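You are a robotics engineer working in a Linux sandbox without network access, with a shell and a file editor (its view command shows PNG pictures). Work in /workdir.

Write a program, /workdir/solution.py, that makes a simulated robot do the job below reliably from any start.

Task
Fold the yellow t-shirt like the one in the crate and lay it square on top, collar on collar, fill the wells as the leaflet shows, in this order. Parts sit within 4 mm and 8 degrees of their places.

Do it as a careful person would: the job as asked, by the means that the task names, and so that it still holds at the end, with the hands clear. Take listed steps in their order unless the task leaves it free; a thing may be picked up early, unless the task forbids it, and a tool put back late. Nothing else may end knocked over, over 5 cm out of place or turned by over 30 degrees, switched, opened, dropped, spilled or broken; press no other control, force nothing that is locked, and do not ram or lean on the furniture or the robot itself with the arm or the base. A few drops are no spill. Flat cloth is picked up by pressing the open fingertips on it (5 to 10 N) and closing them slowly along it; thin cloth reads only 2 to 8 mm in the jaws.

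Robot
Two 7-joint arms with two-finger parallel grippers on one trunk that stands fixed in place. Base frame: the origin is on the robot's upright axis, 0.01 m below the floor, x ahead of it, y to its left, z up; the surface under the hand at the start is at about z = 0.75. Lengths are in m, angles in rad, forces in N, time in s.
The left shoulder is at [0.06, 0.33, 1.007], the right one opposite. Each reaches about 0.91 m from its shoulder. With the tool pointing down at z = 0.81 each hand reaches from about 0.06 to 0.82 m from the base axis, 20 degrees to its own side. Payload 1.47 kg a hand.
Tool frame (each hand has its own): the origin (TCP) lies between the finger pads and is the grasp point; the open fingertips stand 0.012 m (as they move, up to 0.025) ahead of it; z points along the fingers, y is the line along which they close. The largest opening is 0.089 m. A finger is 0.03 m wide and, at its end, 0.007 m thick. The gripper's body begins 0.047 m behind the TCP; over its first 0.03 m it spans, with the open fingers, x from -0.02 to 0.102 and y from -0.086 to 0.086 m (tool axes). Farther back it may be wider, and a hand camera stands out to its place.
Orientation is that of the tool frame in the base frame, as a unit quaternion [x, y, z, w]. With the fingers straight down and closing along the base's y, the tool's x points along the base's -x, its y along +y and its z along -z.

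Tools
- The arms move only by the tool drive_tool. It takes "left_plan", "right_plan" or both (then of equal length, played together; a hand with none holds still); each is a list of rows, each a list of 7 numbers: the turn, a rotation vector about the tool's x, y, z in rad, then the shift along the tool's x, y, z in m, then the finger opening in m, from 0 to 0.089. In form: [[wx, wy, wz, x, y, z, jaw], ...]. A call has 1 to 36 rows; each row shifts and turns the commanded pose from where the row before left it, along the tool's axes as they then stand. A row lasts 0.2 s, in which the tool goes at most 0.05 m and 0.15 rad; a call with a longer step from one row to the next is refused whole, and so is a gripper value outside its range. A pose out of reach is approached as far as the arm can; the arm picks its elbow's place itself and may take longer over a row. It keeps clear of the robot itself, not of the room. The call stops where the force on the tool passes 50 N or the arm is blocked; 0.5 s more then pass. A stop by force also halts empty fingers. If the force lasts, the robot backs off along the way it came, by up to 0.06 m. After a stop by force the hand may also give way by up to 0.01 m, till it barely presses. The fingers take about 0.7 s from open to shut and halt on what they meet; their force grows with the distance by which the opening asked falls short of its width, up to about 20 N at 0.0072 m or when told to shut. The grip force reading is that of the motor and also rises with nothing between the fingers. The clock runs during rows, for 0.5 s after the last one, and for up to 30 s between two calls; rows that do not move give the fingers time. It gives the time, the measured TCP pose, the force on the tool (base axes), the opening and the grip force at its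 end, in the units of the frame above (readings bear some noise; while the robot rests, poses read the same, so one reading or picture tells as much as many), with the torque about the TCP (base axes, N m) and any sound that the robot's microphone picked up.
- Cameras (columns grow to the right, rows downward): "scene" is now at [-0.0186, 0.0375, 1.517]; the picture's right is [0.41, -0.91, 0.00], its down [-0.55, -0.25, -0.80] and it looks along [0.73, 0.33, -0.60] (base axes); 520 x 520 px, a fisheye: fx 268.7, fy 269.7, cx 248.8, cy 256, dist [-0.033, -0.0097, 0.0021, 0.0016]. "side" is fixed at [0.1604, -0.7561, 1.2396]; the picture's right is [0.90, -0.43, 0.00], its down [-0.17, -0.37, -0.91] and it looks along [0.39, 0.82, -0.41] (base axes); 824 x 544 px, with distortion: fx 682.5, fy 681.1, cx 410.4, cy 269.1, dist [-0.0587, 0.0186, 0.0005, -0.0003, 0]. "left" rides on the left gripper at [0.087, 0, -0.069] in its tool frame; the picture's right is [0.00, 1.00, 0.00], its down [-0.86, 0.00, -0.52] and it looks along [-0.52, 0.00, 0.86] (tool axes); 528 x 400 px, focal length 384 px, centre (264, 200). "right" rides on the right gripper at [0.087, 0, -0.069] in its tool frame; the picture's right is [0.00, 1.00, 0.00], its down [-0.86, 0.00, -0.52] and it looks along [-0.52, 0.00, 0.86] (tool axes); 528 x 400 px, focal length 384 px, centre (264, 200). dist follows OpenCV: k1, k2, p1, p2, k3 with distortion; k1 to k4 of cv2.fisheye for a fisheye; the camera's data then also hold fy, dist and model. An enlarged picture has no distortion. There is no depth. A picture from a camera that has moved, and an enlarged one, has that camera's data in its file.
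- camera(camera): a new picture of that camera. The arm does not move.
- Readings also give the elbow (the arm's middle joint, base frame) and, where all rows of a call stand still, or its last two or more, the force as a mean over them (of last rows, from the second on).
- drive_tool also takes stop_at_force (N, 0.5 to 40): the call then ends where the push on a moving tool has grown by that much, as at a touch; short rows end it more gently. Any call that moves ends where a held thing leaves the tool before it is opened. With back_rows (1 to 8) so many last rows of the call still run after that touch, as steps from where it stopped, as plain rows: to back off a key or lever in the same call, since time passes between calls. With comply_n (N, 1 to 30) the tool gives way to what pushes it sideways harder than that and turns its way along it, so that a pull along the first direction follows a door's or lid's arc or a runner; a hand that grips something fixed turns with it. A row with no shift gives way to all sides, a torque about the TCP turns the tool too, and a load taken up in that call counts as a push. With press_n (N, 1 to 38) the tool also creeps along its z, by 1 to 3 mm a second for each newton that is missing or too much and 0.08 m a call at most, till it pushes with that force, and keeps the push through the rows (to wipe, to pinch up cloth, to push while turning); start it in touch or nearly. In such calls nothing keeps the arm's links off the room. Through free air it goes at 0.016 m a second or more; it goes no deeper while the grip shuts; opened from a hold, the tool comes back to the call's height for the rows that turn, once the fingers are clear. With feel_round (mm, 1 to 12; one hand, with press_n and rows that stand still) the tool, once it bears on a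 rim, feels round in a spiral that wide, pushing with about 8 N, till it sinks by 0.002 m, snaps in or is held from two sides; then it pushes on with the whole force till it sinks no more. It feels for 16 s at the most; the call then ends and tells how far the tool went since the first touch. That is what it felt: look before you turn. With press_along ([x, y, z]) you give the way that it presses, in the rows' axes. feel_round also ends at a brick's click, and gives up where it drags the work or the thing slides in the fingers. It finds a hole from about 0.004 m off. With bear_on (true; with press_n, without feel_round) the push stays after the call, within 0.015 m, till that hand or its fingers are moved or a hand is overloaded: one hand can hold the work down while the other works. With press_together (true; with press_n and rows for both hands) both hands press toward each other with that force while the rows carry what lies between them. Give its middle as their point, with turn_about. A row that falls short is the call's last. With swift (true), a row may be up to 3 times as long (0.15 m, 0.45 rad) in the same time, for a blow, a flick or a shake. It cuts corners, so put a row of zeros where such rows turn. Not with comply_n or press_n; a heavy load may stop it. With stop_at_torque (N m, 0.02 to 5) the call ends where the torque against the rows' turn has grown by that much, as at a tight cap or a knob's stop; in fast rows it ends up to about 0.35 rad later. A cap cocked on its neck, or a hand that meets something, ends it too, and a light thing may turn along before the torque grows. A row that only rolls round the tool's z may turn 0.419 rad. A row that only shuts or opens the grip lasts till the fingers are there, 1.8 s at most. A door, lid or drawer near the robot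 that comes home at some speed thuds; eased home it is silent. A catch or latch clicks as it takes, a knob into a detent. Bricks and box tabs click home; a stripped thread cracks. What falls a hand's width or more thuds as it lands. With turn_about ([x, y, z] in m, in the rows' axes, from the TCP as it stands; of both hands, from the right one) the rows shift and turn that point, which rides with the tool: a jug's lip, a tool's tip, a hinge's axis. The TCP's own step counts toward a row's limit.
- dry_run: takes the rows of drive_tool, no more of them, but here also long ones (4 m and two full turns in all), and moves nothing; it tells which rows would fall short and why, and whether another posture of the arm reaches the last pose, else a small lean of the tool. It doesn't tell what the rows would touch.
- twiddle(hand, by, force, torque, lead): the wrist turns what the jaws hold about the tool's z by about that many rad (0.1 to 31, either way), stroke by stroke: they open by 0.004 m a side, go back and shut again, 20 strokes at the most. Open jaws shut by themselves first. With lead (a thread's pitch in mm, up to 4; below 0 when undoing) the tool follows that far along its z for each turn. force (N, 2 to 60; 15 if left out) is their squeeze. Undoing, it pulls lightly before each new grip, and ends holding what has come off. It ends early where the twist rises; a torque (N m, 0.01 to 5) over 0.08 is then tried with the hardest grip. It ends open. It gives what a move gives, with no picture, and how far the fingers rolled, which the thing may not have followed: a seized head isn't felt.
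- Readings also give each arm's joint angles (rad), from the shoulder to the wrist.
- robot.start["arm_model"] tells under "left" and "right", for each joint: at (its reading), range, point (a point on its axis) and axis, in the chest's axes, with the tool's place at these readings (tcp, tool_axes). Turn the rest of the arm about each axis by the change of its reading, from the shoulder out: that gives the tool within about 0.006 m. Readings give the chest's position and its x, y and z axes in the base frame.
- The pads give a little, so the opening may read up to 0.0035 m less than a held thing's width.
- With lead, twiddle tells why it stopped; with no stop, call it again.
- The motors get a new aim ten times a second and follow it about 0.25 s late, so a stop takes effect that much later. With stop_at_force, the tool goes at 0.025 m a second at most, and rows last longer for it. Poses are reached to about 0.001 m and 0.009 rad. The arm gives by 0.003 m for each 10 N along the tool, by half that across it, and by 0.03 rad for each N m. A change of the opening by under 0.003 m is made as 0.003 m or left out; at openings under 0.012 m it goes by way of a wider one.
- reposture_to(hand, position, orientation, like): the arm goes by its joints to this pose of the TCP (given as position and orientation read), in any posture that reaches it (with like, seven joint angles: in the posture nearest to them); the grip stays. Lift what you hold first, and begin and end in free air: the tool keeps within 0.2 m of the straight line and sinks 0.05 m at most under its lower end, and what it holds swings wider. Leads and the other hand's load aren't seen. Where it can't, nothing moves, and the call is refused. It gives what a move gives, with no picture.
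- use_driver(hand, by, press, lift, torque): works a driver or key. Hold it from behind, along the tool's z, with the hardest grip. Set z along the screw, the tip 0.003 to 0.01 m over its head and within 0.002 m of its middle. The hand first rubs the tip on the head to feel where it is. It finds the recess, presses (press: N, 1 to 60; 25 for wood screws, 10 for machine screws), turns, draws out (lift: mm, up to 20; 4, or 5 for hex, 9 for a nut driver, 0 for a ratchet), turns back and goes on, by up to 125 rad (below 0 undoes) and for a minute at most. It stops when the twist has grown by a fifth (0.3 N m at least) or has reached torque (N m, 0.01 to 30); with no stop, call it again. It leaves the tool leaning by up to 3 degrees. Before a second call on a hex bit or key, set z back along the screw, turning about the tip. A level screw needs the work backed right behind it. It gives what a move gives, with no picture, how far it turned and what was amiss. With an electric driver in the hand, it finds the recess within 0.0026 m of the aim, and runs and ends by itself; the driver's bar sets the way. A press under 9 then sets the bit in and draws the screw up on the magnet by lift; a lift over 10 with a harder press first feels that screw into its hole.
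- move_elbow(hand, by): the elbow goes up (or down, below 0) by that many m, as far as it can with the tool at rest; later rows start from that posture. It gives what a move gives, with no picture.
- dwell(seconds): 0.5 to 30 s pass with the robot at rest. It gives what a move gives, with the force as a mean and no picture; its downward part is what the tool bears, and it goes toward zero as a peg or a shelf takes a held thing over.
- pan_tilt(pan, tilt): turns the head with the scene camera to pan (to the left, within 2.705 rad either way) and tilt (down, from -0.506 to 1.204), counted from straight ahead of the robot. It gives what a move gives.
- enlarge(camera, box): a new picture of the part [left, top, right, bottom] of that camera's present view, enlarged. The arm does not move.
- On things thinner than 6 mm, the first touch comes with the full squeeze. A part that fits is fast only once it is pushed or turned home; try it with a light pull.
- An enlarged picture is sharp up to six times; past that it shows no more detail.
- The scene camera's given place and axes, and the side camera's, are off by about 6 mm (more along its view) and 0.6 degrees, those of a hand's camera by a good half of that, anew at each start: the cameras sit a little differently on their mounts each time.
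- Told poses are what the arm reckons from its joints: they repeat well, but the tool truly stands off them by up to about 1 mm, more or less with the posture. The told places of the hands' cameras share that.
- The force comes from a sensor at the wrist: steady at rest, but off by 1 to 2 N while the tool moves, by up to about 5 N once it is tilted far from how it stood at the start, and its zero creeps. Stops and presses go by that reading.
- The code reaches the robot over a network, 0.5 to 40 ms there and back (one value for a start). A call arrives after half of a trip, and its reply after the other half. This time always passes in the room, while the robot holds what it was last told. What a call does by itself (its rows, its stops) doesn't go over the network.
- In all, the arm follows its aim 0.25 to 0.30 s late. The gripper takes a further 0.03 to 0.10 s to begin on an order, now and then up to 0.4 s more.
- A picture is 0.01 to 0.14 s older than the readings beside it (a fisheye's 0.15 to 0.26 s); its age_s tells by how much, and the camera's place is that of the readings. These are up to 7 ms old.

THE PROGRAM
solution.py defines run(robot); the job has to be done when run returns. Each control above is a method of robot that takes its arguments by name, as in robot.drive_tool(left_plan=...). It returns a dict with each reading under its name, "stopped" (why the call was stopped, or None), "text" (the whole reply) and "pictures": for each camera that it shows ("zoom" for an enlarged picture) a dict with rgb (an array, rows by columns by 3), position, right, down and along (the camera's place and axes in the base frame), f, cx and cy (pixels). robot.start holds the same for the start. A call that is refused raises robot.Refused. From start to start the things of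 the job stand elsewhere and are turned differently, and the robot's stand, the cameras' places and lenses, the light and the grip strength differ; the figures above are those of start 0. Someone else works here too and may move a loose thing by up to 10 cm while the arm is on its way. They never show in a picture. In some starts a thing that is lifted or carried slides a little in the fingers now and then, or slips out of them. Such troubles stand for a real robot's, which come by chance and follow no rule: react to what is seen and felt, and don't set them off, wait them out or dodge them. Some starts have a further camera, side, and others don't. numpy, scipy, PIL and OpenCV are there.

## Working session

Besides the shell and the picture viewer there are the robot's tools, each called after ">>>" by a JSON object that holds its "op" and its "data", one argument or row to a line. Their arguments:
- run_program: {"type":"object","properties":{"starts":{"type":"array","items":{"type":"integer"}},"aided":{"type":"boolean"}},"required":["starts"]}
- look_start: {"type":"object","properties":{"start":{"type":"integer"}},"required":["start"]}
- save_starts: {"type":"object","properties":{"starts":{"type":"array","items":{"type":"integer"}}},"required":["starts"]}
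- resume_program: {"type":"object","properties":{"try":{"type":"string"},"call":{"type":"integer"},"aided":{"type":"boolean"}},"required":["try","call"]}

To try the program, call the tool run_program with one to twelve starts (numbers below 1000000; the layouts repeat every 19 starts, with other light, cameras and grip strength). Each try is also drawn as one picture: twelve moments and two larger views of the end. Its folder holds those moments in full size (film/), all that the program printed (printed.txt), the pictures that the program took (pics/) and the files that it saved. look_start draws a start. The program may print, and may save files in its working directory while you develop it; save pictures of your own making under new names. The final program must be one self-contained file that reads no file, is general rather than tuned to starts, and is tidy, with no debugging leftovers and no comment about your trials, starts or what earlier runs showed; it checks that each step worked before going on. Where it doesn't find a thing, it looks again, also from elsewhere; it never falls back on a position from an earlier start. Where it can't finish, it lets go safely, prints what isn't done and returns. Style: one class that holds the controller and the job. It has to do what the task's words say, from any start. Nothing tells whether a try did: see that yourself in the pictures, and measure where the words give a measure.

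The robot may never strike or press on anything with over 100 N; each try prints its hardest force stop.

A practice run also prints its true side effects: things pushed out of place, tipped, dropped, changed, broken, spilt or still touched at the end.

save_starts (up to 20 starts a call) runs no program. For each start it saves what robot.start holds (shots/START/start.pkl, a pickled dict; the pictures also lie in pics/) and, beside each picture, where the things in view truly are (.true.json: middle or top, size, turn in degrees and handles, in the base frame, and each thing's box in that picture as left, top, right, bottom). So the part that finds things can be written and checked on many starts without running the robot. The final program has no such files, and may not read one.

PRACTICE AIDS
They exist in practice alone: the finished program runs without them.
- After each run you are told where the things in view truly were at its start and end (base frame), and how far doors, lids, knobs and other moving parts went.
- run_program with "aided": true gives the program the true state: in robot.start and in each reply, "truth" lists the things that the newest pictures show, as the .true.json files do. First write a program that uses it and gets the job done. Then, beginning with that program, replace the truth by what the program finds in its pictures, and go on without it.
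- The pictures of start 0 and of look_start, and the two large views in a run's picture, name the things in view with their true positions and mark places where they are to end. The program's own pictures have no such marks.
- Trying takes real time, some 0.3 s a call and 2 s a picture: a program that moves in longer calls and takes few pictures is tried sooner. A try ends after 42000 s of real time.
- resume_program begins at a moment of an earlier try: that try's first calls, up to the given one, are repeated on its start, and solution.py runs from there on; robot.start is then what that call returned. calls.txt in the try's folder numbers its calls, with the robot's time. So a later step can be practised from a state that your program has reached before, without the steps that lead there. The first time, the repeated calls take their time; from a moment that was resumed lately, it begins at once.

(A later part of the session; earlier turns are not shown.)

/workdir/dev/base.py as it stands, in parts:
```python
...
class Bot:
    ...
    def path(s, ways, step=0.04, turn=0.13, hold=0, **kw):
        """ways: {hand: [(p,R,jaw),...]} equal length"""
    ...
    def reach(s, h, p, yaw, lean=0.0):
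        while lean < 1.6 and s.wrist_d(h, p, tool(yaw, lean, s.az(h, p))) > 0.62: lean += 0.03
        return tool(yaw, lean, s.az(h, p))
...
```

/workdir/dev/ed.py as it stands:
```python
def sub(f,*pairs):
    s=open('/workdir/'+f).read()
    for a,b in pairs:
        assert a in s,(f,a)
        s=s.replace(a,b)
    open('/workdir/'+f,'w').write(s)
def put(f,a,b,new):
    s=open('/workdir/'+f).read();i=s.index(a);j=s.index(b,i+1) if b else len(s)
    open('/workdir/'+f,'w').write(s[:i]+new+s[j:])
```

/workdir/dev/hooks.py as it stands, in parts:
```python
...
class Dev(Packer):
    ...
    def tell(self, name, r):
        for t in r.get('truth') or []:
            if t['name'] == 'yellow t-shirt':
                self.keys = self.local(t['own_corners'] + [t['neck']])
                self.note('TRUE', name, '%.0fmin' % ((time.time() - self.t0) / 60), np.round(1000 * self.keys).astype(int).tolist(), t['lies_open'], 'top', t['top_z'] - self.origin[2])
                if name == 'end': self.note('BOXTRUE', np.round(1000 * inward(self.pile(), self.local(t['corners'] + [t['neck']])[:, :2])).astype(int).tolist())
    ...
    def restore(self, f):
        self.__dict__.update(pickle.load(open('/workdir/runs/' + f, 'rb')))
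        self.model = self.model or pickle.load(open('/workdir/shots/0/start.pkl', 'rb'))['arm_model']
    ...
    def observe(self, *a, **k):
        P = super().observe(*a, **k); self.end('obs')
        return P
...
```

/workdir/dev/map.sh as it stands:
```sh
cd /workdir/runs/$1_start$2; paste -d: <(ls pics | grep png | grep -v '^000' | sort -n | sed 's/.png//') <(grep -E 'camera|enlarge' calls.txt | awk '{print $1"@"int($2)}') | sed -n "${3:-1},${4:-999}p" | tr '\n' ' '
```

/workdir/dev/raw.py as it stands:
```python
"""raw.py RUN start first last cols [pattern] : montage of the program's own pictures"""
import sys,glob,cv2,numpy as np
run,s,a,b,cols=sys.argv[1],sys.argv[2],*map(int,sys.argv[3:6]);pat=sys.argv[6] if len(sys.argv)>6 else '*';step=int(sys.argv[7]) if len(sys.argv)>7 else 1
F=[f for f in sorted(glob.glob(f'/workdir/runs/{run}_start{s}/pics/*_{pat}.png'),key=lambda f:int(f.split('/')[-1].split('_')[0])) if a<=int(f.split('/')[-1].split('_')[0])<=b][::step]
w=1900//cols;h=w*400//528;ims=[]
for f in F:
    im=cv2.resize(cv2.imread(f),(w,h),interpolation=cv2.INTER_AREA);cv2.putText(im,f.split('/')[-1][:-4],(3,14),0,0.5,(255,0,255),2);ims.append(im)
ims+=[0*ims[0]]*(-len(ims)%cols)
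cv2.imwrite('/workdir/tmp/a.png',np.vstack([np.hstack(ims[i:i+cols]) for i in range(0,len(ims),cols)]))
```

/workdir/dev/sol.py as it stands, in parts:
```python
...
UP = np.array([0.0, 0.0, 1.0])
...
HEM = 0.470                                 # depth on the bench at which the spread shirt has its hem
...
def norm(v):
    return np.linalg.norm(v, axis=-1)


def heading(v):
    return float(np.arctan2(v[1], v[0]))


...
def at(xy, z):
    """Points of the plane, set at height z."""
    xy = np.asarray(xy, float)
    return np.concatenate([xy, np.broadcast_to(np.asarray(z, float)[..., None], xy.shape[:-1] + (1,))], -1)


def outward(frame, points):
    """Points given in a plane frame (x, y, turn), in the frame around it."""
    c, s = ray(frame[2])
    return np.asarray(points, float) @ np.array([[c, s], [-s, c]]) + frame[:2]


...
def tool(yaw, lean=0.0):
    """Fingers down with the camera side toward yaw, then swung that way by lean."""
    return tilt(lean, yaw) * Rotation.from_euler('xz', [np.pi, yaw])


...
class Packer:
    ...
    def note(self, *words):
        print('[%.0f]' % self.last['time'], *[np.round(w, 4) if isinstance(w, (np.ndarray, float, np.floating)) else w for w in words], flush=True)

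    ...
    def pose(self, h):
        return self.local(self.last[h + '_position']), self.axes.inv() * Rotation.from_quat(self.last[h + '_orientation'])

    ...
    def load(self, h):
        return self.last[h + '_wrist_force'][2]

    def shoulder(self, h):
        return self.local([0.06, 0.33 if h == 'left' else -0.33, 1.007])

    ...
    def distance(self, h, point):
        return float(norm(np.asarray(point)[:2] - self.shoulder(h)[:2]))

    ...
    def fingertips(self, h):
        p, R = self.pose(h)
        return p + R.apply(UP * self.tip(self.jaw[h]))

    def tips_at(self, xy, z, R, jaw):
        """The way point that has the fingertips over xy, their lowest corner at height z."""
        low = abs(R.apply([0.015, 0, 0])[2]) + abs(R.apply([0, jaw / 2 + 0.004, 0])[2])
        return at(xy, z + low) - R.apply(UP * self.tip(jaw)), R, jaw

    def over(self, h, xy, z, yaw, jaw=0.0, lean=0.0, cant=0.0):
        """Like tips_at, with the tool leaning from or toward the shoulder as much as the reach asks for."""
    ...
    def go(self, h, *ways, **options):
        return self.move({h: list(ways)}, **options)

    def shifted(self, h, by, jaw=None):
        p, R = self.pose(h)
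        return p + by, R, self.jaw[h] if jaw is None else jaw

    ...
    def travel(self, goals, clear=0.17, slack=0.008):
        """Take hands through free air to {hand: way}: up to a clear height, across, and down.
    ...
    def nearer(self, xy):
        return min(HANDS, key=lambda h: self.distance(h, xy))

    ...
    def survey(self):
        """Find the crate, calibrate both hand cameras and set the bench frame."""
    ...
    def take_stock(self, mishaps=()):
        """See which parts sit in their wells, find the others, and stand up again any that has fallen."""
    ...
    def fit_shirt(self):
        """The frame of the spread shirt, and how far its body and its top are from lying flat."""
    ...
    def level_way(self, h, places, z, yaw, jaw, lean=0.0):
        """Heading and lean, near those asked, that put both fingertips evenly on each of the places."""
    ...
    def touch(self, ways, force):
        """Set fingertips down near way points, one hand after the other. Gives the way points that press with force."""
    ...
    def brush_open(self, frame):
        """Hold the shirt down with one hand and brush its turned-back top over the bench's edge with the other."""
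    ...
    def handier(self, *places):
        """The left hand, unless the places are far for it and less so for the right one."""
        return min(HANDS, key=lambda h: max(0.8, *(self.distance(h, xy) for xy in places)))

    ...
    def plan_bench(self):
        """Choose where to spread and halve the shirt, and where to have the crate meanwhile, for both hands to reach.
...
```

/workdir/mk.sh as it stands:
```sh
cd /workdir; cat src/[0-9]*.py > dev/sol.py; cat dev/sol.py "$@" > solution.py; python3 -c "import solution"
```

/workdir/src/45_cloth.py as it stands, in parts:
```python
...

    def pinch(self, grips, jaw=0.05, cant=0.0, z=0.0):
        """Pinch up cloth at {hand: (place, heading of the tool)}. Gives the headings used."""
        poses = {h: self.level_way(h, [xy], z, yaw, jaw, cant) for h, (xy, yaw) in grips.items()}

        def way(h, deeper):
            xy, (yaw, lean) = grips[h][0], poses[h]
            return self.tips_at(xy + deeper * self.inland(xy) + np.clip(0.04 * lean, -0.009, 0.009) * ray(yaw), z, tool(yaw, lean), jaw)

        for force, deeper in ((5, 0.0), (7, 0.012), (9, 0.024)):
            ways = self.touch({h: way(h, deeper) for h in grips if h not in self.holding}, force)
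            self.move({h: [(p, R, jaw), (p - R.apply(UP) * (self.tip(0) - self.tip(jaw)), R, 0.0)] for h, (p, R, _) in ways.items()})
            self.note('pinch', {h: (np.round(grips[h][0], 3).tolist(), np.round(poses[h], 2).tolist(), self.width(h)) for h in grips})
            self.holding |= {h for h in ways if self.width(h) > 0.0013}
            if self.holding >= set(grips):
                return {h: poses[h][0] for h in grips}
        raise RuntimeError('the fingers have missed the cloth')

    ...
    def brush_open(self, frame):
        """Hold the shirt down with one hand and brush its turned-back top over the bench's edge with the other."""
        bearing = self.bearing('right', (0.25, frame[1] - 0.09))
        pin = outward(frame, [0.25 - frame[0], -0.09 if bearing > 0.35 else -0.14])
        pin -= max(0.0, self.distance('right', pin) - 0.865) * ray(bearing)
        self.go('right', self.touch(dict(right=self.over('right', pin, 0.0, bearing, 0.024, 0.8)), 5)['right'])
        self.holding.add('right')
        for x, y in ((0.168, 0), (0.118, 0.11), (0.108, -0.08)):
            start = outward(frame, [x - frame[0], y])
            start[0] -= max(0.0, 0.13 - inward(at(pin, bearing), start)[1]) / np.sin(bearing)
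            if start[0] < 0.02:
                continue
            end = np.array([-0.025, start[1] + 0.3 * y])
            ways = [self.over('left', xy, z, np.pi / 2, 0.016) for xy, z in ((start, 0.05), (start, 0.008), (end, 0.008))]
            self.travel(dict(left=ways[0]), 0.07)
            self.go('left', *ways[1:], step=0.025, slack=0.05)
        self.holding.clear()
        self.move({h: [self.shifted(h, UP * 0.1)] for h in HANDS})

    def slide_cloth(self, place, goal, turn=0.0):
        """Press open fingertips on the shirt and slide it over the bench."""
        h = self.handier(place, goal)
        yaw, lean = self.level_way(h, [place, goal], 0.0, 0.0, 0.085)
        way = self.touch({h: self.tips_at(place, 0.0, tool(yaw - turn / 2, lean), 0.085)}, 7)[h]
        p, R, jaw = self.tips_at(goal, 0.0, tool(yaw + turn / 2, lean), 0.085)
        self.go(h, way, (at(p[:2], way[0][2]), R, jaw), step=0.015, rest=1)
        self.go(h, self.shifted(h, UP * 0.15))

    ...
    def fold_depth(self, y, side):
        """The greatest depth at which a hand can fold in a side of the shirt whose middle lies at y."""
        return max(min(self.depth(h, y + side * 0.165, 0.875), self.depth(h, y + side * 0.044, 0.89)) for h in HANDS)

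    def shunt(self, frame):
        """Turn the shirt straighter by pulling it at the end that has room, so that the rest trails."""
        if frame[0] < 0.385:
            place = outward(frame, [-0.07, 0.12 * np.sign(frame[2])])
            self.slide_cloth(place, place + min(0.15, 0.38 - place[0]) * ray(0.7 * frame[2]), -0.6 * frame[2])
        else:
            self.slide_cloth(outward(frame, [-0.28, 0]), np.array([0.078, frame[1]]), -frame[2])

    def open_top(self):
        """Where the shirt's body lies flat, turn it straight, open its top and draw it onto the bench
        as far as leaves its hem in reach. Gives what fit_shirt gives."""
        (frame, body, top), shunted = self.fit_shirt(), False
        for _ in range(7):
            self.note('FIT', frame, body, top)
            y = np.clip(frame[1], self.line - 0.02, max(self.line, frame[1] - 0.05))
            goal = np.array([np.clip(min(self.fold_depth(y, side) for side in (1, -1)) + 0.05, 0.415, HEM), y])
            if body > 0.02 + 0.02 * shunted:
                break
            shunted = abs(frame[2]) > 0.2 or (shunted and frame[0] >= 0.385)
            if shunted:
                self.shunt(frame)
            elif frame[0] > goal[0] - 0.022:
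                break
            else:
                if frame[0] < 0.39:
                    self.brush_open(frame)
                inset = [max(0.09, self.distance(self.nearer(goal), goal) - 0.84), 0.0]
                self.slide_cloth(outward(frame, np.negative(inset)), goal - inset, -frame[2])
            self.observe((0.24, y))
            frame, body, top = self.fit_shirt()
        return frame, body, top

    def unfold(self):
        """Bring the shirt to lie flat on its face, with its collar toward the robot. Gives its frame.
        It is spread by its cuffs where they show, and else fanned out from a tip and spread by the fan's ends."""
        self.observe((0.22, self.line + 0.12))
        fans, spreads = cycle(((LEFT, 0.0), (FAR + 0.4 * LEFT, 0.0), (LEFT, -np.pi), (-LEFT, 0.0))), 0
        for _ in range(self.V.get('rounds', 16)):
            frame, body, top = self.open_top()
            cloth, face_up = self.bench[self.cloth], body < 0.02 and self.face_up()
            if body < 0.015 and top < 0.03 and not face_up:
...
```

View /workdir/tmp/a.png

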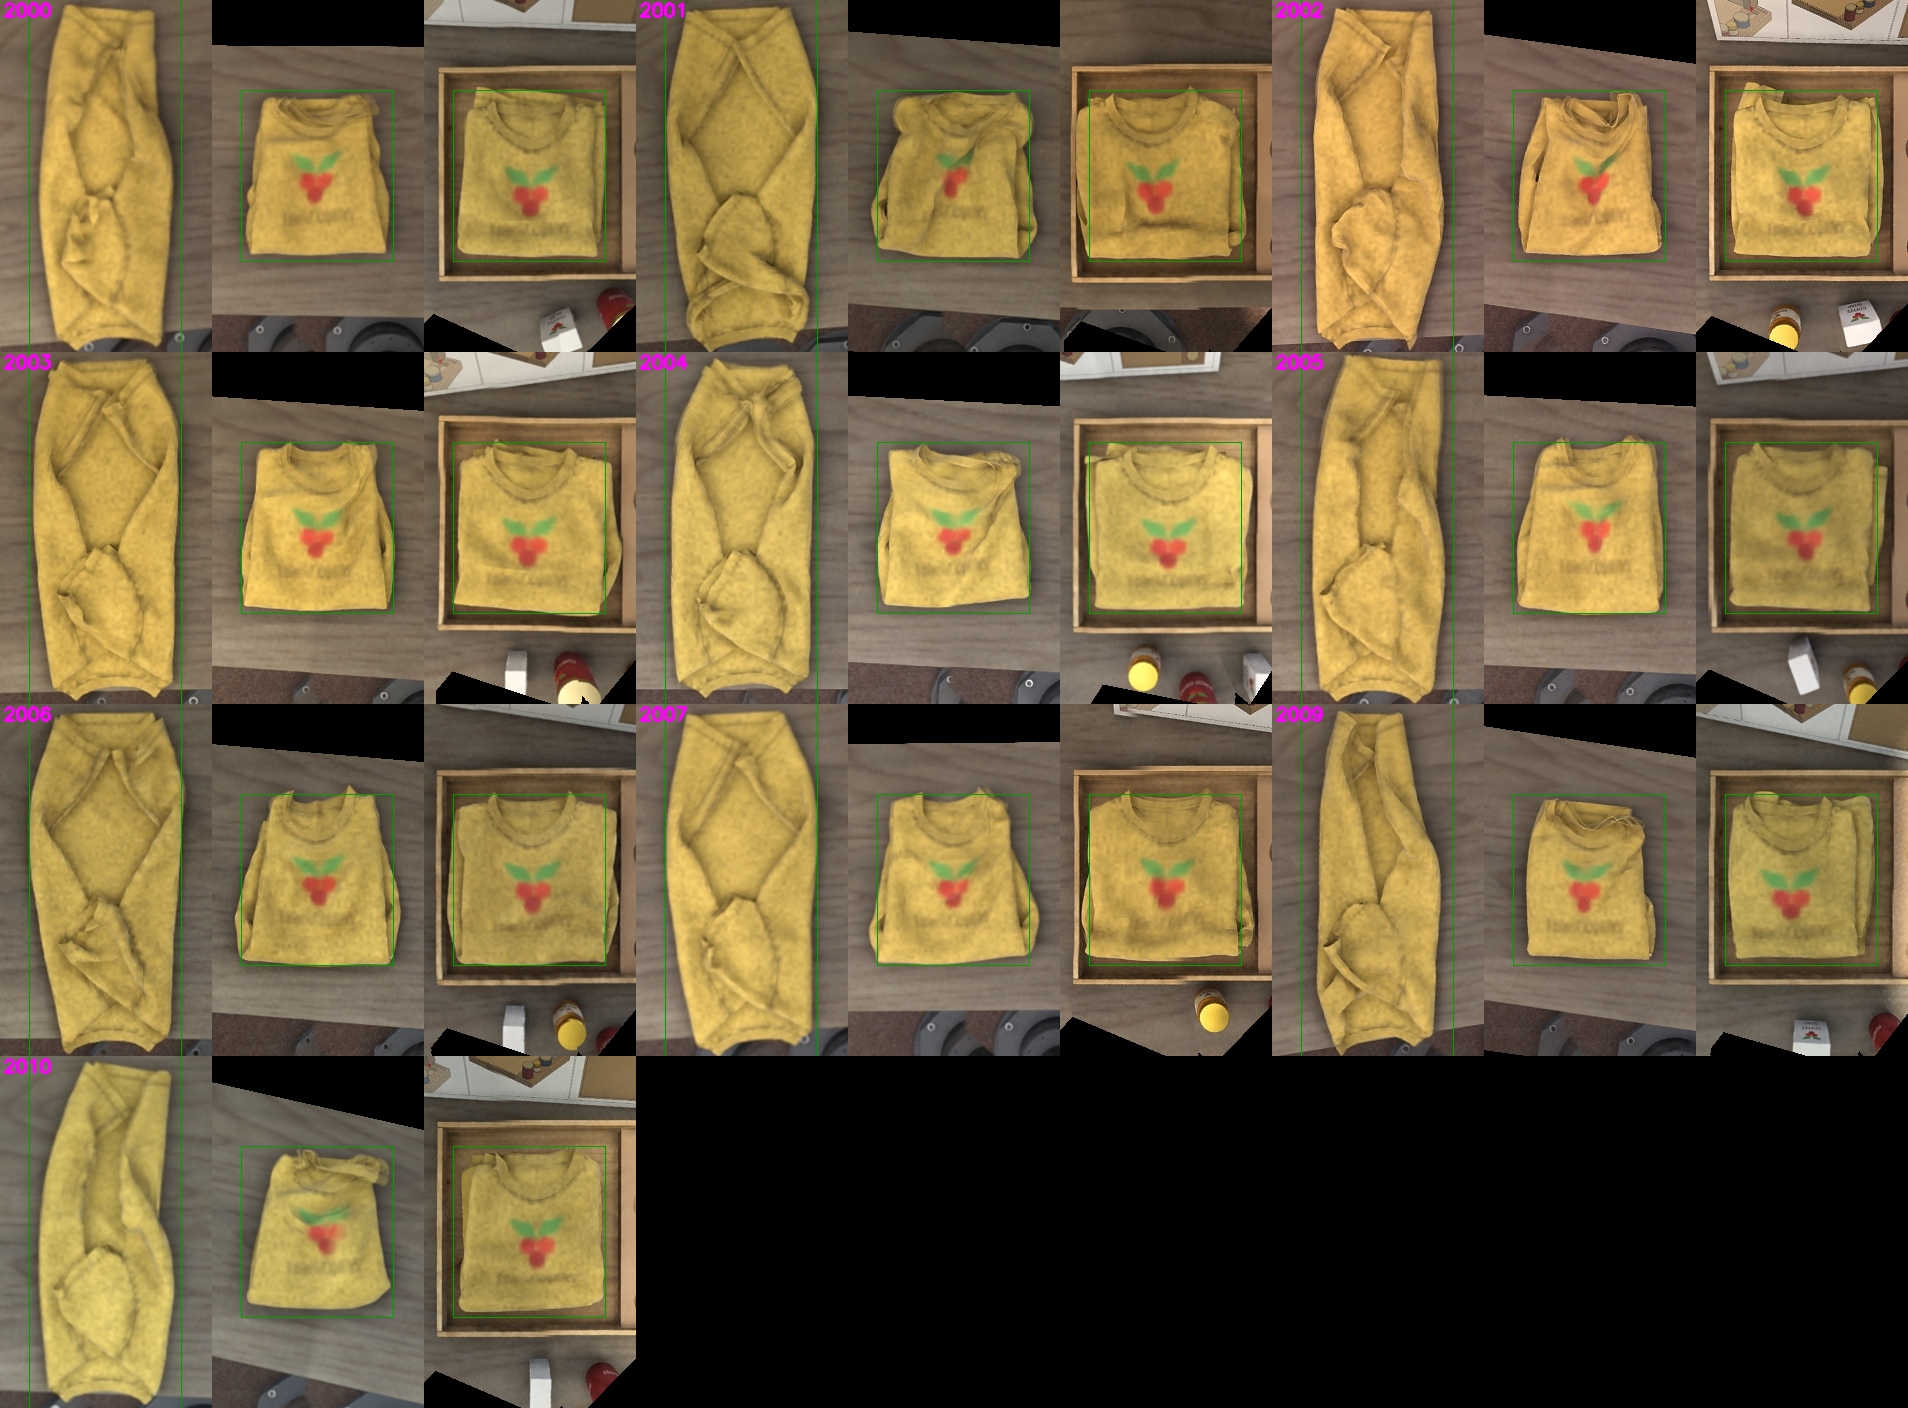

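```bash
cd /workdir && python dev/stage.py '047_start2000,047_start2005,047_start2009,047_start2010' 1 6 && echo ok; grep -h "TRUE end" -A1 runs/046_start152*/log.txt | cut -c1-200; python - <<'E'
import json,glob
for f in glob.glob('/workdir/shots/5000/pics/*.true.json'):
    for t in json.load(open(f))['things']:
        if 'shirt' in t['name']: print(t)
    break
E
```

```text
ok
[514] TRUE end 38min [[385, -133, 43], [389, -162, 55], [334, -99, 39], [271, -202, 53], [379, -153, 57]] 0.26 top 0.0681
[514] BOXTRUE [[129, 74], [-101, 99], [-101, -99], [123, -81], [98, -16]]
--
[504] TRUE end 33min [[378, -129, 49], [344, -168, 36], [304, -107, 32], [282, -172, 36], [382, -128, 53]] 0.27 top 0.0691
[504] BOXTRUE [[99, -99], [86, 103], [-104, 101], [-111, -89], [102, 6]]
--
[902] TRUE end 59min [[363, -168, 37], [394, -302, 37], [316, -201, 33], [306, -260, 37], [389, -214, 36]] 0.3 top 0.0608
[902] BOXTRUE [[110, -124], [101, 107], [-113, 102], [-115, -102], [106, -2]]
{'name': 'yellow t-shirt', 'centre': [0.744, 0.413, 0.766], 'corners': [[0.862, 0.436, 0.743], [0.745, 0.562, 0.748], [0.617, 0.392, 0.745], [0.737, 0.279, 0.769]], 'top_z': 0.82, 'own_corners': [[0.687, 0.395, 0.745], [0.718, 0.439, 0.742], [0.75, 0.378, 0.741], [0.757, 0.558, 0.747]], 'lies_open': 0.2, 'neck': [0.787, 0.447, 0.742], 'box': [162, 390, 366, 553]}
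```

View /workdir/tmp/a.png

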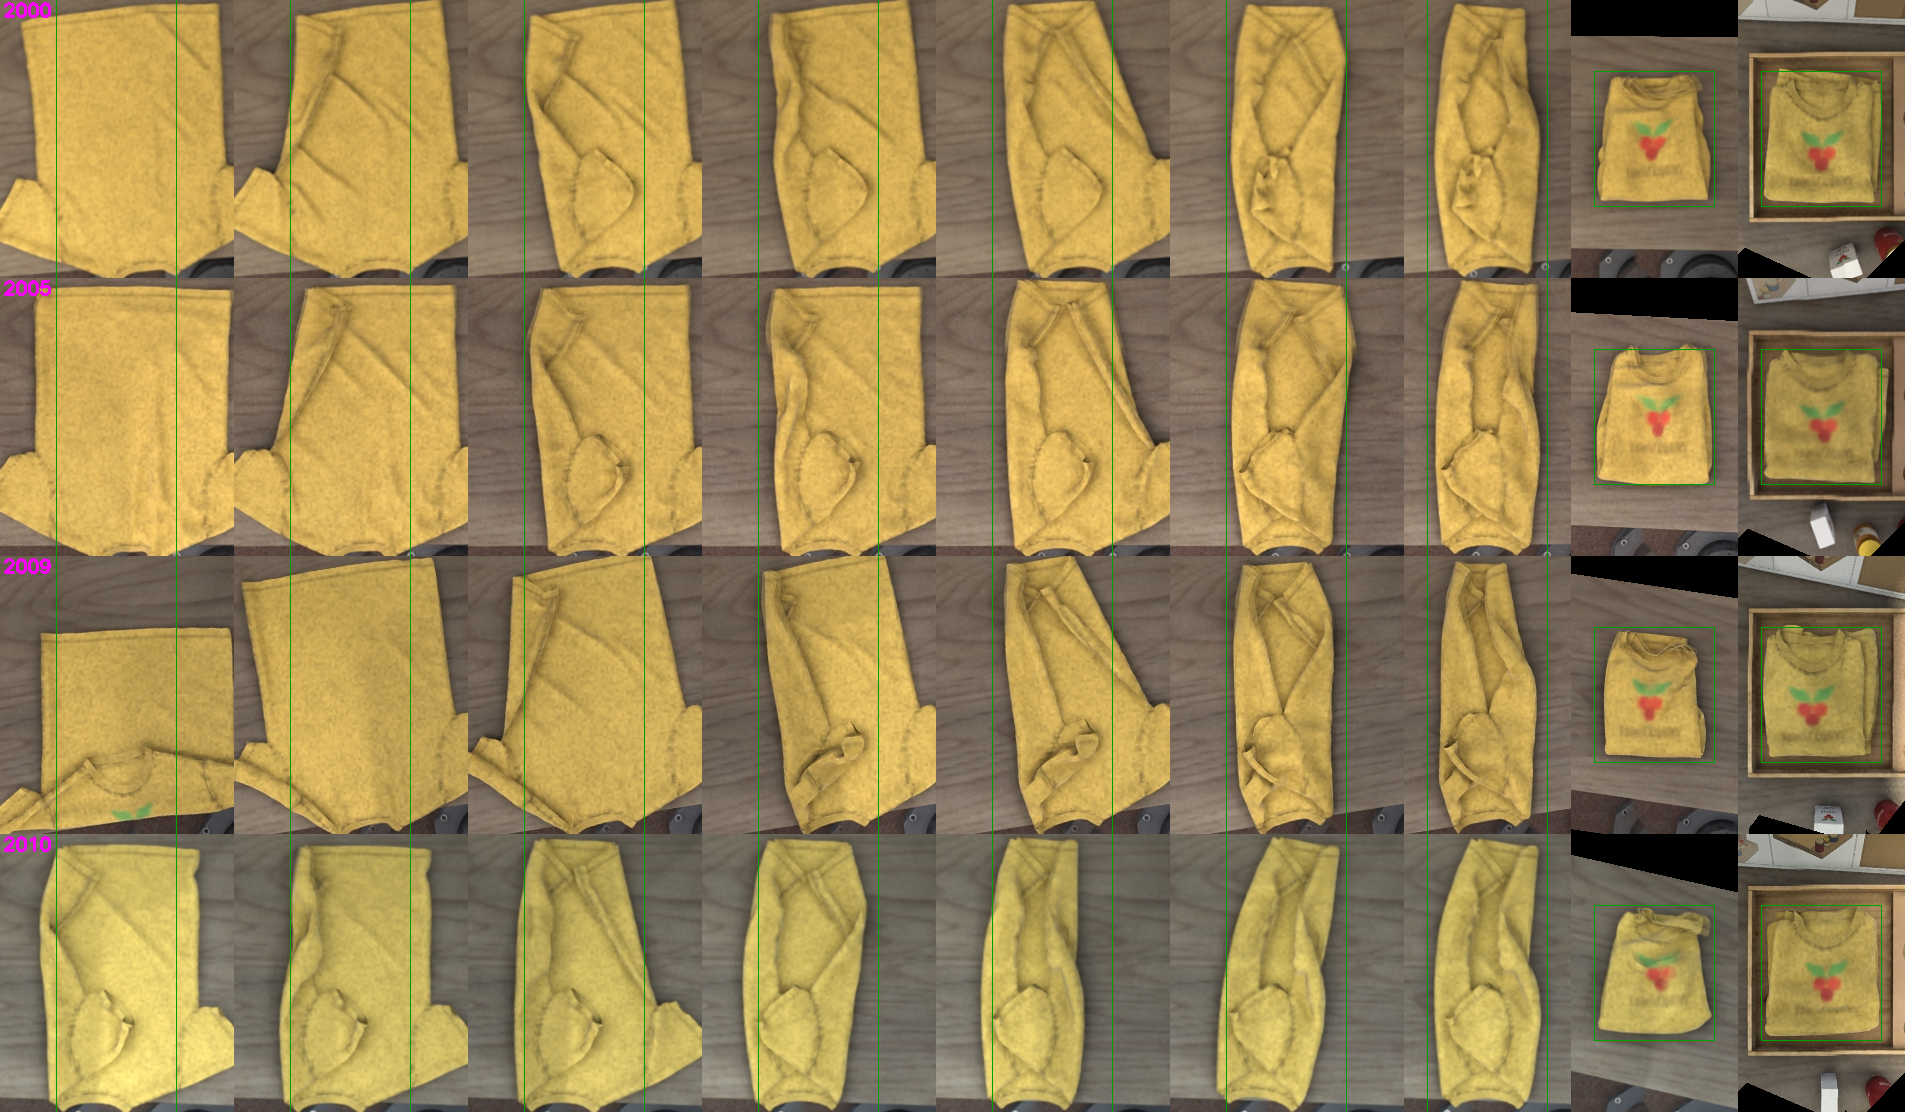

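```bash
cd /workdir
cat > dev/d9.py <<'E'

class D9(Dev):
    def zoom(self, name, point):
        point = self.axes.apply(point) + self.origin; way = point - [0, 0, 1.52]
        self.robot.pan_tilt(pan=heading(way), tilt=float(np.arctan2(-way[2], norm(way[:2]))))
        r = self.robot.enlarge(camera='scene', box=[165, 185, 345, 325]); self.count += 1
        cv2.imwrite('z%02d_%s.png' % (self.count, name), r['pictures']['zoom']['rgb'][..., ::-1]); self.tell(name, r)
    def ft(self, h):
        self.note('FT', self.fingertips(h), self.axes.inv().apply(self.last[h + '_wrist_force']), self.axes.inv().apply(self.last[h + '_ft_torque']), self.pose(h)[1].apply([0, 1, 0])[2])
    def slide_cloth(self, place, goal, turn=0.0):
        h = self.handier(place, goal)
        yaw, lean = self.level_way(h, [place, goal], 0.0, 0.0, 0.085)
        self.note('SLIDE', h, place, goal, yaw, lean, self.shoulder(h))
        self.zoom('brushed', np.array([0.1, place[1], 0]))
        p, R, jaw = self.tips_at(place, 0.0, tool(yaw - turn / 2, lean), 0.085)
        self.travel({h: (p + UP * 0.04, R, jaw)}, 0.12, 0.05); self.ft(h)
        way = self.touch({h: (p, R, jaw)}, 7)[h]
        self.go(h, way); self.ft(h)
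        for s in np.linspace(0, 1, 5)[1:]:
            p, R, jaw = self.tips_at(place + s * (goal - place), 0.0, tool(yaw + turn * (s - 0.5), lean), 0.085)
            self.go(h, (at(p[:2], way[0][2]), R, jaw), step=0.015); self.ft(h); self.zoom('s', np.array([0.1, place[1], 0]))
        self.go(h, self.shifted(h, UP * 0.15)); self.ft(h)
def run(robot):
    b = D9(robot); b.model = pickle.load(open('/workdir/shots/0/start.pkl', 'rb'))['arm_model']
    b.survey(); b.plan_bench(); b.take_stock(); b.heaped = False
    b.observe((0.2, b.line))
    frame, body, top = b.fit_shirt(); b.note('FIT', frame, body, top)
    b.brush_open(frame)
    b.slide_cloth(outward(frame, [-0.09, 0]), np.array([0.38, max(frame[1], b.line - 0.02)]), -frame[2])
    b.observe((0.24, b.line)); b.note('FIT', *b.fit_shirt())
E
sh mk.sh dev/hooks.py dev/d9.py dev/tail.py
```

```text
(no output)
```

>>> {"op": "resume_program", "data": {
  "try": "047_start2011",
  "call": 225,
  "aided": true
}}

```text
start 2011: the program ran to its end; ended at 509 s after 136 calls; force stops 0; side effects: none; picture: runs/048_start2011/film.png
truly, at the start (base frame, m): yellow t-shirt middle [0.749, 0.433, 0.757], its own corners (two of the hem, then the upper outer ends) [[0.69, 0.421, 0.736], [0.726, 0.462, 0.732], [0.752, 0.398, 0.732], [0.777, 0.576, 0.737]], the middle of its top edge [0.796, 0.462, 0.732], 20% lying open; coffee tin middle [0.473, -0.254, 0.778], turned 105.0 degrees; honey jar middle [0.522, -0.085, 0.763], turned -67.0 degrees; nut tin middle [0.495, -0.425, 0.758], turned 93.0 degrees; soap carton middle [0.525, -0.177, 0.765], turned -113.0 degrees; gift crate middle [0.718, -0.262, 0.748], turned -96.0 degrees; folded yellow t-shirt middle [0.721, -0.213, 0.749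], turned -96.0 degrees
truly, at the end (base frame, m): yellow t-shirt middle [0.611, 0.237, 0.727], its own corners (two of the hem, then the upper outer ends) [[0.829, 0.41, 0.739], [0.863, 0.077, 0.743], [0.502, -0.002, 0.743], [0.504, 0.451, 0.69]], the middle of its top edge [0.467, 0.237, 0.658], 78% lying open; coffee tin middle [0.473, -0.254, 0.778], turned 105.0 degrees; honey jar middle [0.488, -0.339, 0.763], turned -127.0 degrees; nut tin middle [0.495, -0.425, 0.758], turned 93.0 degrees; soap carton middle [0.525, -0.177, 0.765], turned -113.0 degrees
```

```bash
cd /workdir; ls runs | tail -2; cat runs/048*/log.txt | cut -c1-170; ls runs/048*
```

```text
047_start2011
048_start2011
[417] PLAN 0.0 0.0 0.1 0.3071 0.3071 0.13
[442] TRUE obs 17min [[350, 464, 1], [361, 142, 0], [31, 60, 7], [27, 561, 15], [102, 322, 16]] 0.71 top 0.0307
[442] FIT [ 0.3619  0.3031 -0.0111] 0.0137 0.04
[454] touch right [0.0008 0.0009 0.0005] 1.4
[474] SLIDE left [0.2719 0.3041] [0.38   0.3031] -0.0 0.5 [-0.432   0.3336  0.2747]
[474] TRUE brushed 19min [[274, 492, 9], [348, 170, 10], [3, 52, 9], [17, 494, -98], [-8, 286, -114]] 0.67 top 0.0207
[485] FT [0.2724 0.3041 0.0482] [-0.4181  0.1588  0.1   ] [-0.0169 -0.0319 -0.01  ] -0.0035
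[490] touch left [ 0.0024 -0.0008  0.0032] 4.0
[491] FT [0.2731 0.3031 0.0081] [-0.617   0.1387  2.8   ] [-0.1115  0.0089 -0.02  ] -0.0057
[492] FT [0.2988 0.3047 0.008 ] [-0.8462  0.4172  1.5   ] [-0.0558  0.0547 -0.03  ] -0.0017
[492] TRUE s 20min [[285, 494, 9], [359, 164, 11], [4, 52, 9], [13, 498, -82], [-10, 284, -108]] 0.7 top 0.0167
[495] FT [0.3258 0.303  0.0086] [-0.5276  0.2483  1.3   ] [-0.0099 -0.001   0.    ] 0.0001
[495] TRUE s 20min [[304, 492, 7], [369, 160, 11], [14, 52, 12], [9, 498, -65], [-12, 284, -96]] 0.73 top 0.0157
[497] FT [0.3525 0.3036 0.0085] [-1.1145  0.0885  1.3   ] [-0.002   0.0199  0.01  ] 0.0005
[497] TRUE s 20min [[319, 492, 6], [384, 161, 11], [31, 50, 11], [1, 498, -48], [-18, 283, -80]] 0.77 top 0.0157
[499] FT [0.3801 0.3032 0.0099] [-0.209   0.0794  0.3   ] [ 0.001  -0.0099  0.    ] 0.0005
[499] TRUE s 20min [[325, 491, 7], [392, 162, 11], [41, 48, 11], [-3, 498, -41], [-18, 282, -74]] 0.78 top 0.0157
[501] FT [0.3796 0.3028 0.1585] [ 0.0794  0.209  -0.2   ] [-0.0309  0.0069  0.    ] 0.0005
[509] TRUE obs 20min [[325, 490, 7], [392, 163, 11], [41, 48, 11], [-2, 499, -42], [-18, 282, -74]] 0.78 top 0.0157
[509] FIT [0.3732 0.3302 0.2101] 0.0182 0.0448
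calls.txt
film
film.png
log.txt
o01_obs.pkl
o07_obs.pkl
pics
printed.txt
solution.py
z02_brushed.png
z03_s.png
z04_s.png
z05_s.png
z06_s.png
```

```bash
cd /workdir && cat > tmp/e.py <<'E'
import sys; sys.path.insert(0,'dev')
from ed import *
sub('src/45_cloth.py',
("""    def pinch(self, grips,""","""    def bear_down(self, h, way, *onward, **options):
        \"\"\"Press the fingertips on the cloth at a way point, and keep pressing through the further ones.\"\"\"
        start = self.touch({h: way}, 7)[h]
        self.go(h, start, start, start, *((at(p[:2], start[0][2]), R, jaw) for p, R, jaw in onward), step=0.015, rest=1,
                press_n=self.V.get('press', 6), press_along=way[1].inv().apply(-UP).tolist(), **options)
        self.note('bear', h, self.pose(h)[0][2] - start[0][2], self.axes.inv().apply(self.last[h + '_wrist_force']))

    def pinch(self, grips,"""),
("""        self.go('right', self.touch(dict(right=self.over('right', pin, 0.0, bearing, 0.024, 0.8)), 5)['right'])
""","""        self.bear_down('right', self.over('right', pin, 0.0, bearing, 0.024, 0.8), bear_on=True)
"""),
("""            self.go('left', *ways[1:], step=0.025, slack=0.05)
""","""            self.go('left', *ways[1:], step=0.025, slack=0.05)
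            self.note('pin', self.load('right'))
"""),
("""        way = self.touch({h: self.tips_at(place, 0.0, tool(yaw - turn / 2, lean), 0.085)}, 7)[h]
        p, R, jaw = self.tips_at(goal, 0.0, tool(yaw + turn / 2, lean), 0.085)
        self.go(h, way, (at(p[:2], way[0][2]), R, jaw), step=0.015, rest=1)
""","""        self.bear_down(h, *(self.tips_at(xy, 0.0, tool(yaw + share * turn, lean), 0.085) for xy, share in ((place, -0.5), (goal, 0.5))))
"""))
put('dev/d9.py','    def slide_cloth',None,'''def run(robot):
    b = D9(robot); b.restore('048_start2011/o01_obs.pkl')
    frame, body, top = b.fit_shirt(); b.note('FIT', frame, body, top)
    b.brush_open(frame); b.zoom('brushed', np.array([0.1, 0.3, 0]))
    b.slide_cloth(outward(frame, [-0.09, 0]), np.array([0.38, max(frame[1], b.line - 0.02)]), -frame[2])
    b.observe((0.24, b.line)); b.note('FIT', *b.fit_shirt())
''')
E
python tmp/e.py; sh mk.sh dev/hooks.py dev/d9.py dev/tail.py
```

```text
(no output)
```

>>> {"op": "resume_program", "data": {
  "try": "047_start2011",
  "call": 225,
  "aided": true
}}

```text
start 2011: the program ran to its end; ended at 402 s after 39 calls; force stops 0; side effects: none; picture: runs/049_start2011/film.png
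truly, at the start (base frame, m): yellow t-shirt middle [0.749, 0.433, 0.757], its own corners (two of the hem, then the upper outer ends) [[0.69, 0.421, 0.736], [0.726, 0.462, 0.732], [0.752, 0.398, 0.732], [0.777, 0.576, 0.737]], the middle of its top edge [0.796, 0.462, 0.732], 20% lying open; coffee tin middle [0.473, -0.254, 0.778], turned 105.0 degrees; honey jar middle [0.522, -0.085, 0.763], turned -67.0 degrees; nut tin middle [0.495, -0.425, 0.758], turned 93.0 degrees; soap carton middle [0.525, -0.177, 0.765], turned -113.0 degrees; gift crate middle [0.718, -0.262, 0.748], turned -96.0 degrees; folded yellow t-shirt middle [0.721, -0.213, 0.749], turned -96.0 degrees
truly, at the end (base frame, m): yellow t-shirt middle [0.666, 0.223, 0.734], its own corners (two of the hem, then the upper outer ends) [[0.881, 0.403, 0.741], [0.928, 0.066, 0.743], [0.568, -0.022, 0.744], [0.527, 0.463, 0.736]], the middle of its top edge [0.47, 0.227, 0.749], 89% lying open; coffee tin middle [0.473, -0.254, 0.778], turned 105.0 degrees; honey jar middle [0.488, -0.339, 0.763], turned -127.0 degrees; nut tin middle [0.495, -0.425, 0.758], turned 93.0 degrees; soap carton middle [0.525, -0.177, 0.765], turned -113.0 degrees
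```

```bash
cd /workdir; cat runs/049*/log.txt | cut -c1-170; python - <<'E'
import cv2,glob,numpy as np
F=glob.glob('runs/049*/z*.png')+sorted(glob.glob('runs/049*/pics/*left.png'))[-2:]
cv2.imwrite('tmp/a.png',np.hstack([cv2.resize(cv2.imread(f),(528,400)) for f in F]))
E
```

```text
[336] FIT [ 0.3619  0.3031 -0.0111] 0.0137 0.04
[349] touch right [-0.0002  0.0011  0.0008] 0.9
[351] bear right 0.0014 [ 1.5828 -0.7448  5.9   ]
[357] pin 5.8
[362] pin 5.8
[369] pin 5.7
[371] TRUE brushed 3min [[283, 489, 9], [359, 161, 11], [5, 53, 11], [-5, 521, -67], [-24, 296, -97]] 0.69 top 0.0177
[386] touch left [ 0.0006 -0.0001  0.0009] 1.0
[389] bear left 0.0007 [-2.209  -0.0219  6.4   ]
[402] TRUE obs 5min [[378, 489, 9], [458, 158, 11], [109, 34, 12], [19, 513, 4], [-14, 272, 17]] 0.89 top 0.0207
[402] FIT [0.4283 0.3254 0.2297] 0.0154 0.037
```

View /workdir/tmp/a.png

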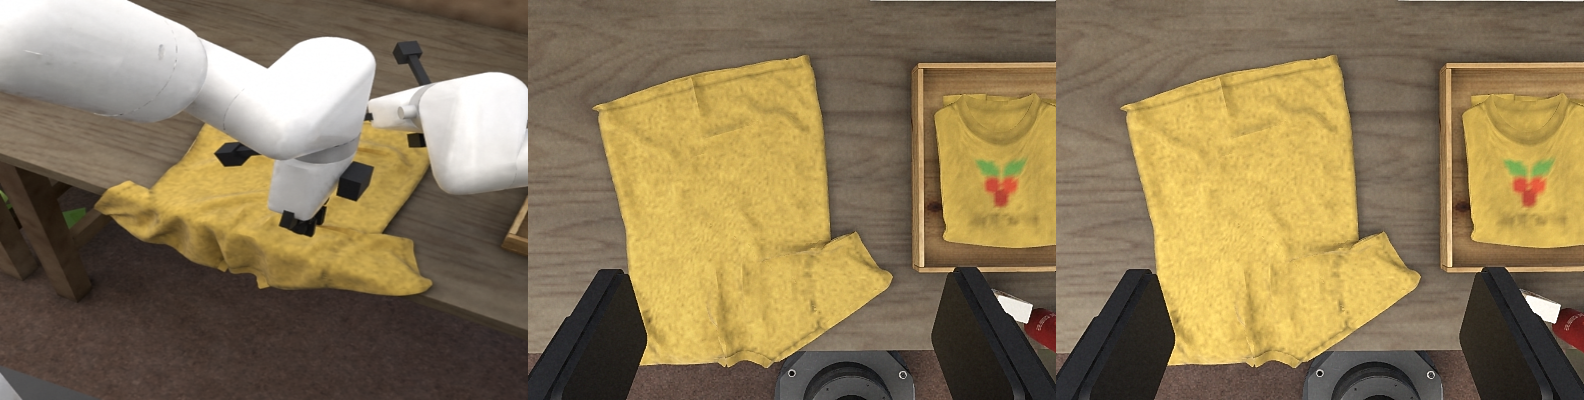

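```bash
cd /workdir && cat > tmp/e.py <<'E'
import sys; sys.path.insert(0,'dev')
from ed import *
put('src/45_cloth.py','    def open_top','    def unfold','''    def open_top(self):
        """Where the shirt's body lies flat, turn it straight, open its top and draw it onto the bench
        as far as leaves its hem in reach. Gives what fit_shirt gives."""
        def refit():
            self.observe((0.24, y))
            return self.fit_shirt()

        (frame, body, top), shunted, drawn = self.fit_shirt(), False, False
        for _ in range(7):
            self.note('FIT', frame, body, top)
            y = np.clip(frame[1], self.line - 0.02, max(self.line, frame[1] - 0.05))
            goal = np.array([np.clip(min(self.fold_depth(y, side) for side in (1, -1)) + 0.05, 0.415, HEM), y])
            if body > 0.02 + 0.02 * (shunted or drawn):
                break
            shunted = not drawn and (abs(frame[2]) > 0.2 or (shunted and frame[0] >= 0.385))
            if shunted:
                self.shunt(frame)
            elif frame[0] - 0.1 * abs(frame[2]) > goal[0] - 0.025:
                break
            else:
                if frame[0] < 0.39 and not drawn:
                    self.brush_open(frame)
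                    moved, body, _ = refit()
                    self.note('BRUSHED', moved - frame, body)
                    frame = moved if body < 0.04 else frame
                hold = np.array([-max(0.09, self.distance(self.nearer(goal), goal) - 0.84), np.clip(0.35 * frame[2], -0.1, 0.1)])
                self.slide_cloth(outward(frame, hold), goal + hold, -frame[2])
                drawn = True
            frame, body, top = refit()
        return frame, body, top

''')
E
python tmp/e.py; sh mk.sh; python dev/stands.py
```

```text
0 (5 -30 24 -36 -42)x8:5073
1 (5 -31 0 -36 -66)x7:5074
2 (1 -41 33 -42 -33)x7:5075
3 (-1 -43 36 -42 -30)x7:5057
4 (40 -23 5 -65 -45)x1:4 (-5 -45 47 -39 -18)x3:5039 (40 -22 25 -65 -25)x12:5058 (-5 -40 52 -34 -13)x1:194
5 (3 -34 46 -37 -20)x8:5059
6 (-2 -46 56 -43 -10)x7:5060 (-2 -41 71 -38 5)x1:5003
7 (2 -36 38 -38 -28)x5:5023 (2 -46 28 -48 -38)x2:5061
8 (-1 -38 34 -36 -32)x7:5062
9 (-3 -36 18 -32 -48)x7:5063
10 (3 -36 40 -39 -26)x7:5064
11 (-4 -40 33 -35 -33)x7:5065
12 (0 -41 30 -41 -36)x7:5066
13 (-5 -37 37 -32 -29)x7:5067
14 (-2 -39 32 -36 -34)x7:5068
15 (6 -35 38 -42 -28)x7:5069
16 (-6 -44 33 -37 -32)x7:5070
17 (2 -35 16 -37 -50)x6:5071 (47 -19 17 -67 -28)x1:5052
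18 (-5 -46 35 -40 -31)x7:5072
```

>>> {"op": "save_starts", "data": {
  "starts": [2008,2006,2001,1343,6017,6036,6055,6074,6093,6112,6131,6150]
}}

```text
shots/2008: start.pkl, pics/000_scene.true.json, pics/000_right.true.json, pics/000_left.true.json, pics/000_side.true.json
shots/2006: start.pkl, pics/000_scene.true.json, pics/000_right.true.json, pics/000_left.true.json, pics/000_side.true.json
shots/2001: start.pkl, pics/000_scene.true.json, pics/000_right.true.json, pics/000_left.true.json, pics/000_side.true.json
shots/1343: start.pkl, pics/000_scene.true.json, pics/000_right.true.json, pics/000_left.true.json, pics/000_side.true.json
shots/6017: start.pkl, pics/000_scene.true.json, pics/000_right.true.json, pics/000_left.true.json, pics/000_side.true.json
shots/6036: start.pkl, pics/000_scene.true.json, pics/000_right.true.json, pics/000_left.true.json, pics/000_side.true.json
shots/6055: start.pkl, pics/000_scene.true.json, pics/000_right.true.json, pics/000_left.true.json, pics/000_side.true.json
shots/6074: start.pkl, pics/000_scene.true.json, pics/000_right.true.json, pics/000_left.true.json, pics/000_side.true.json
shots/6093: start.pkl, pics/000_scene.true.json, pics/000_right.true.json, pics/000_left.true.json, pics/000_side.true.json
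shots/6112: start.pkl, pics/000_scene.true.json, pics/000_right.true.json, pics/000_left.true.json, pics/000_side.true.json
shots/6131: start.pkl, pics/000_scene.true.json, pics/000_right.true.json, pics/000_left.true.json, pics/000_side.true.json
shots/6150: start.pkl, pics/000_scene.true.json, pics/000_right.true.json, pics/000_left.true.json, pics/000_side.true.json
```

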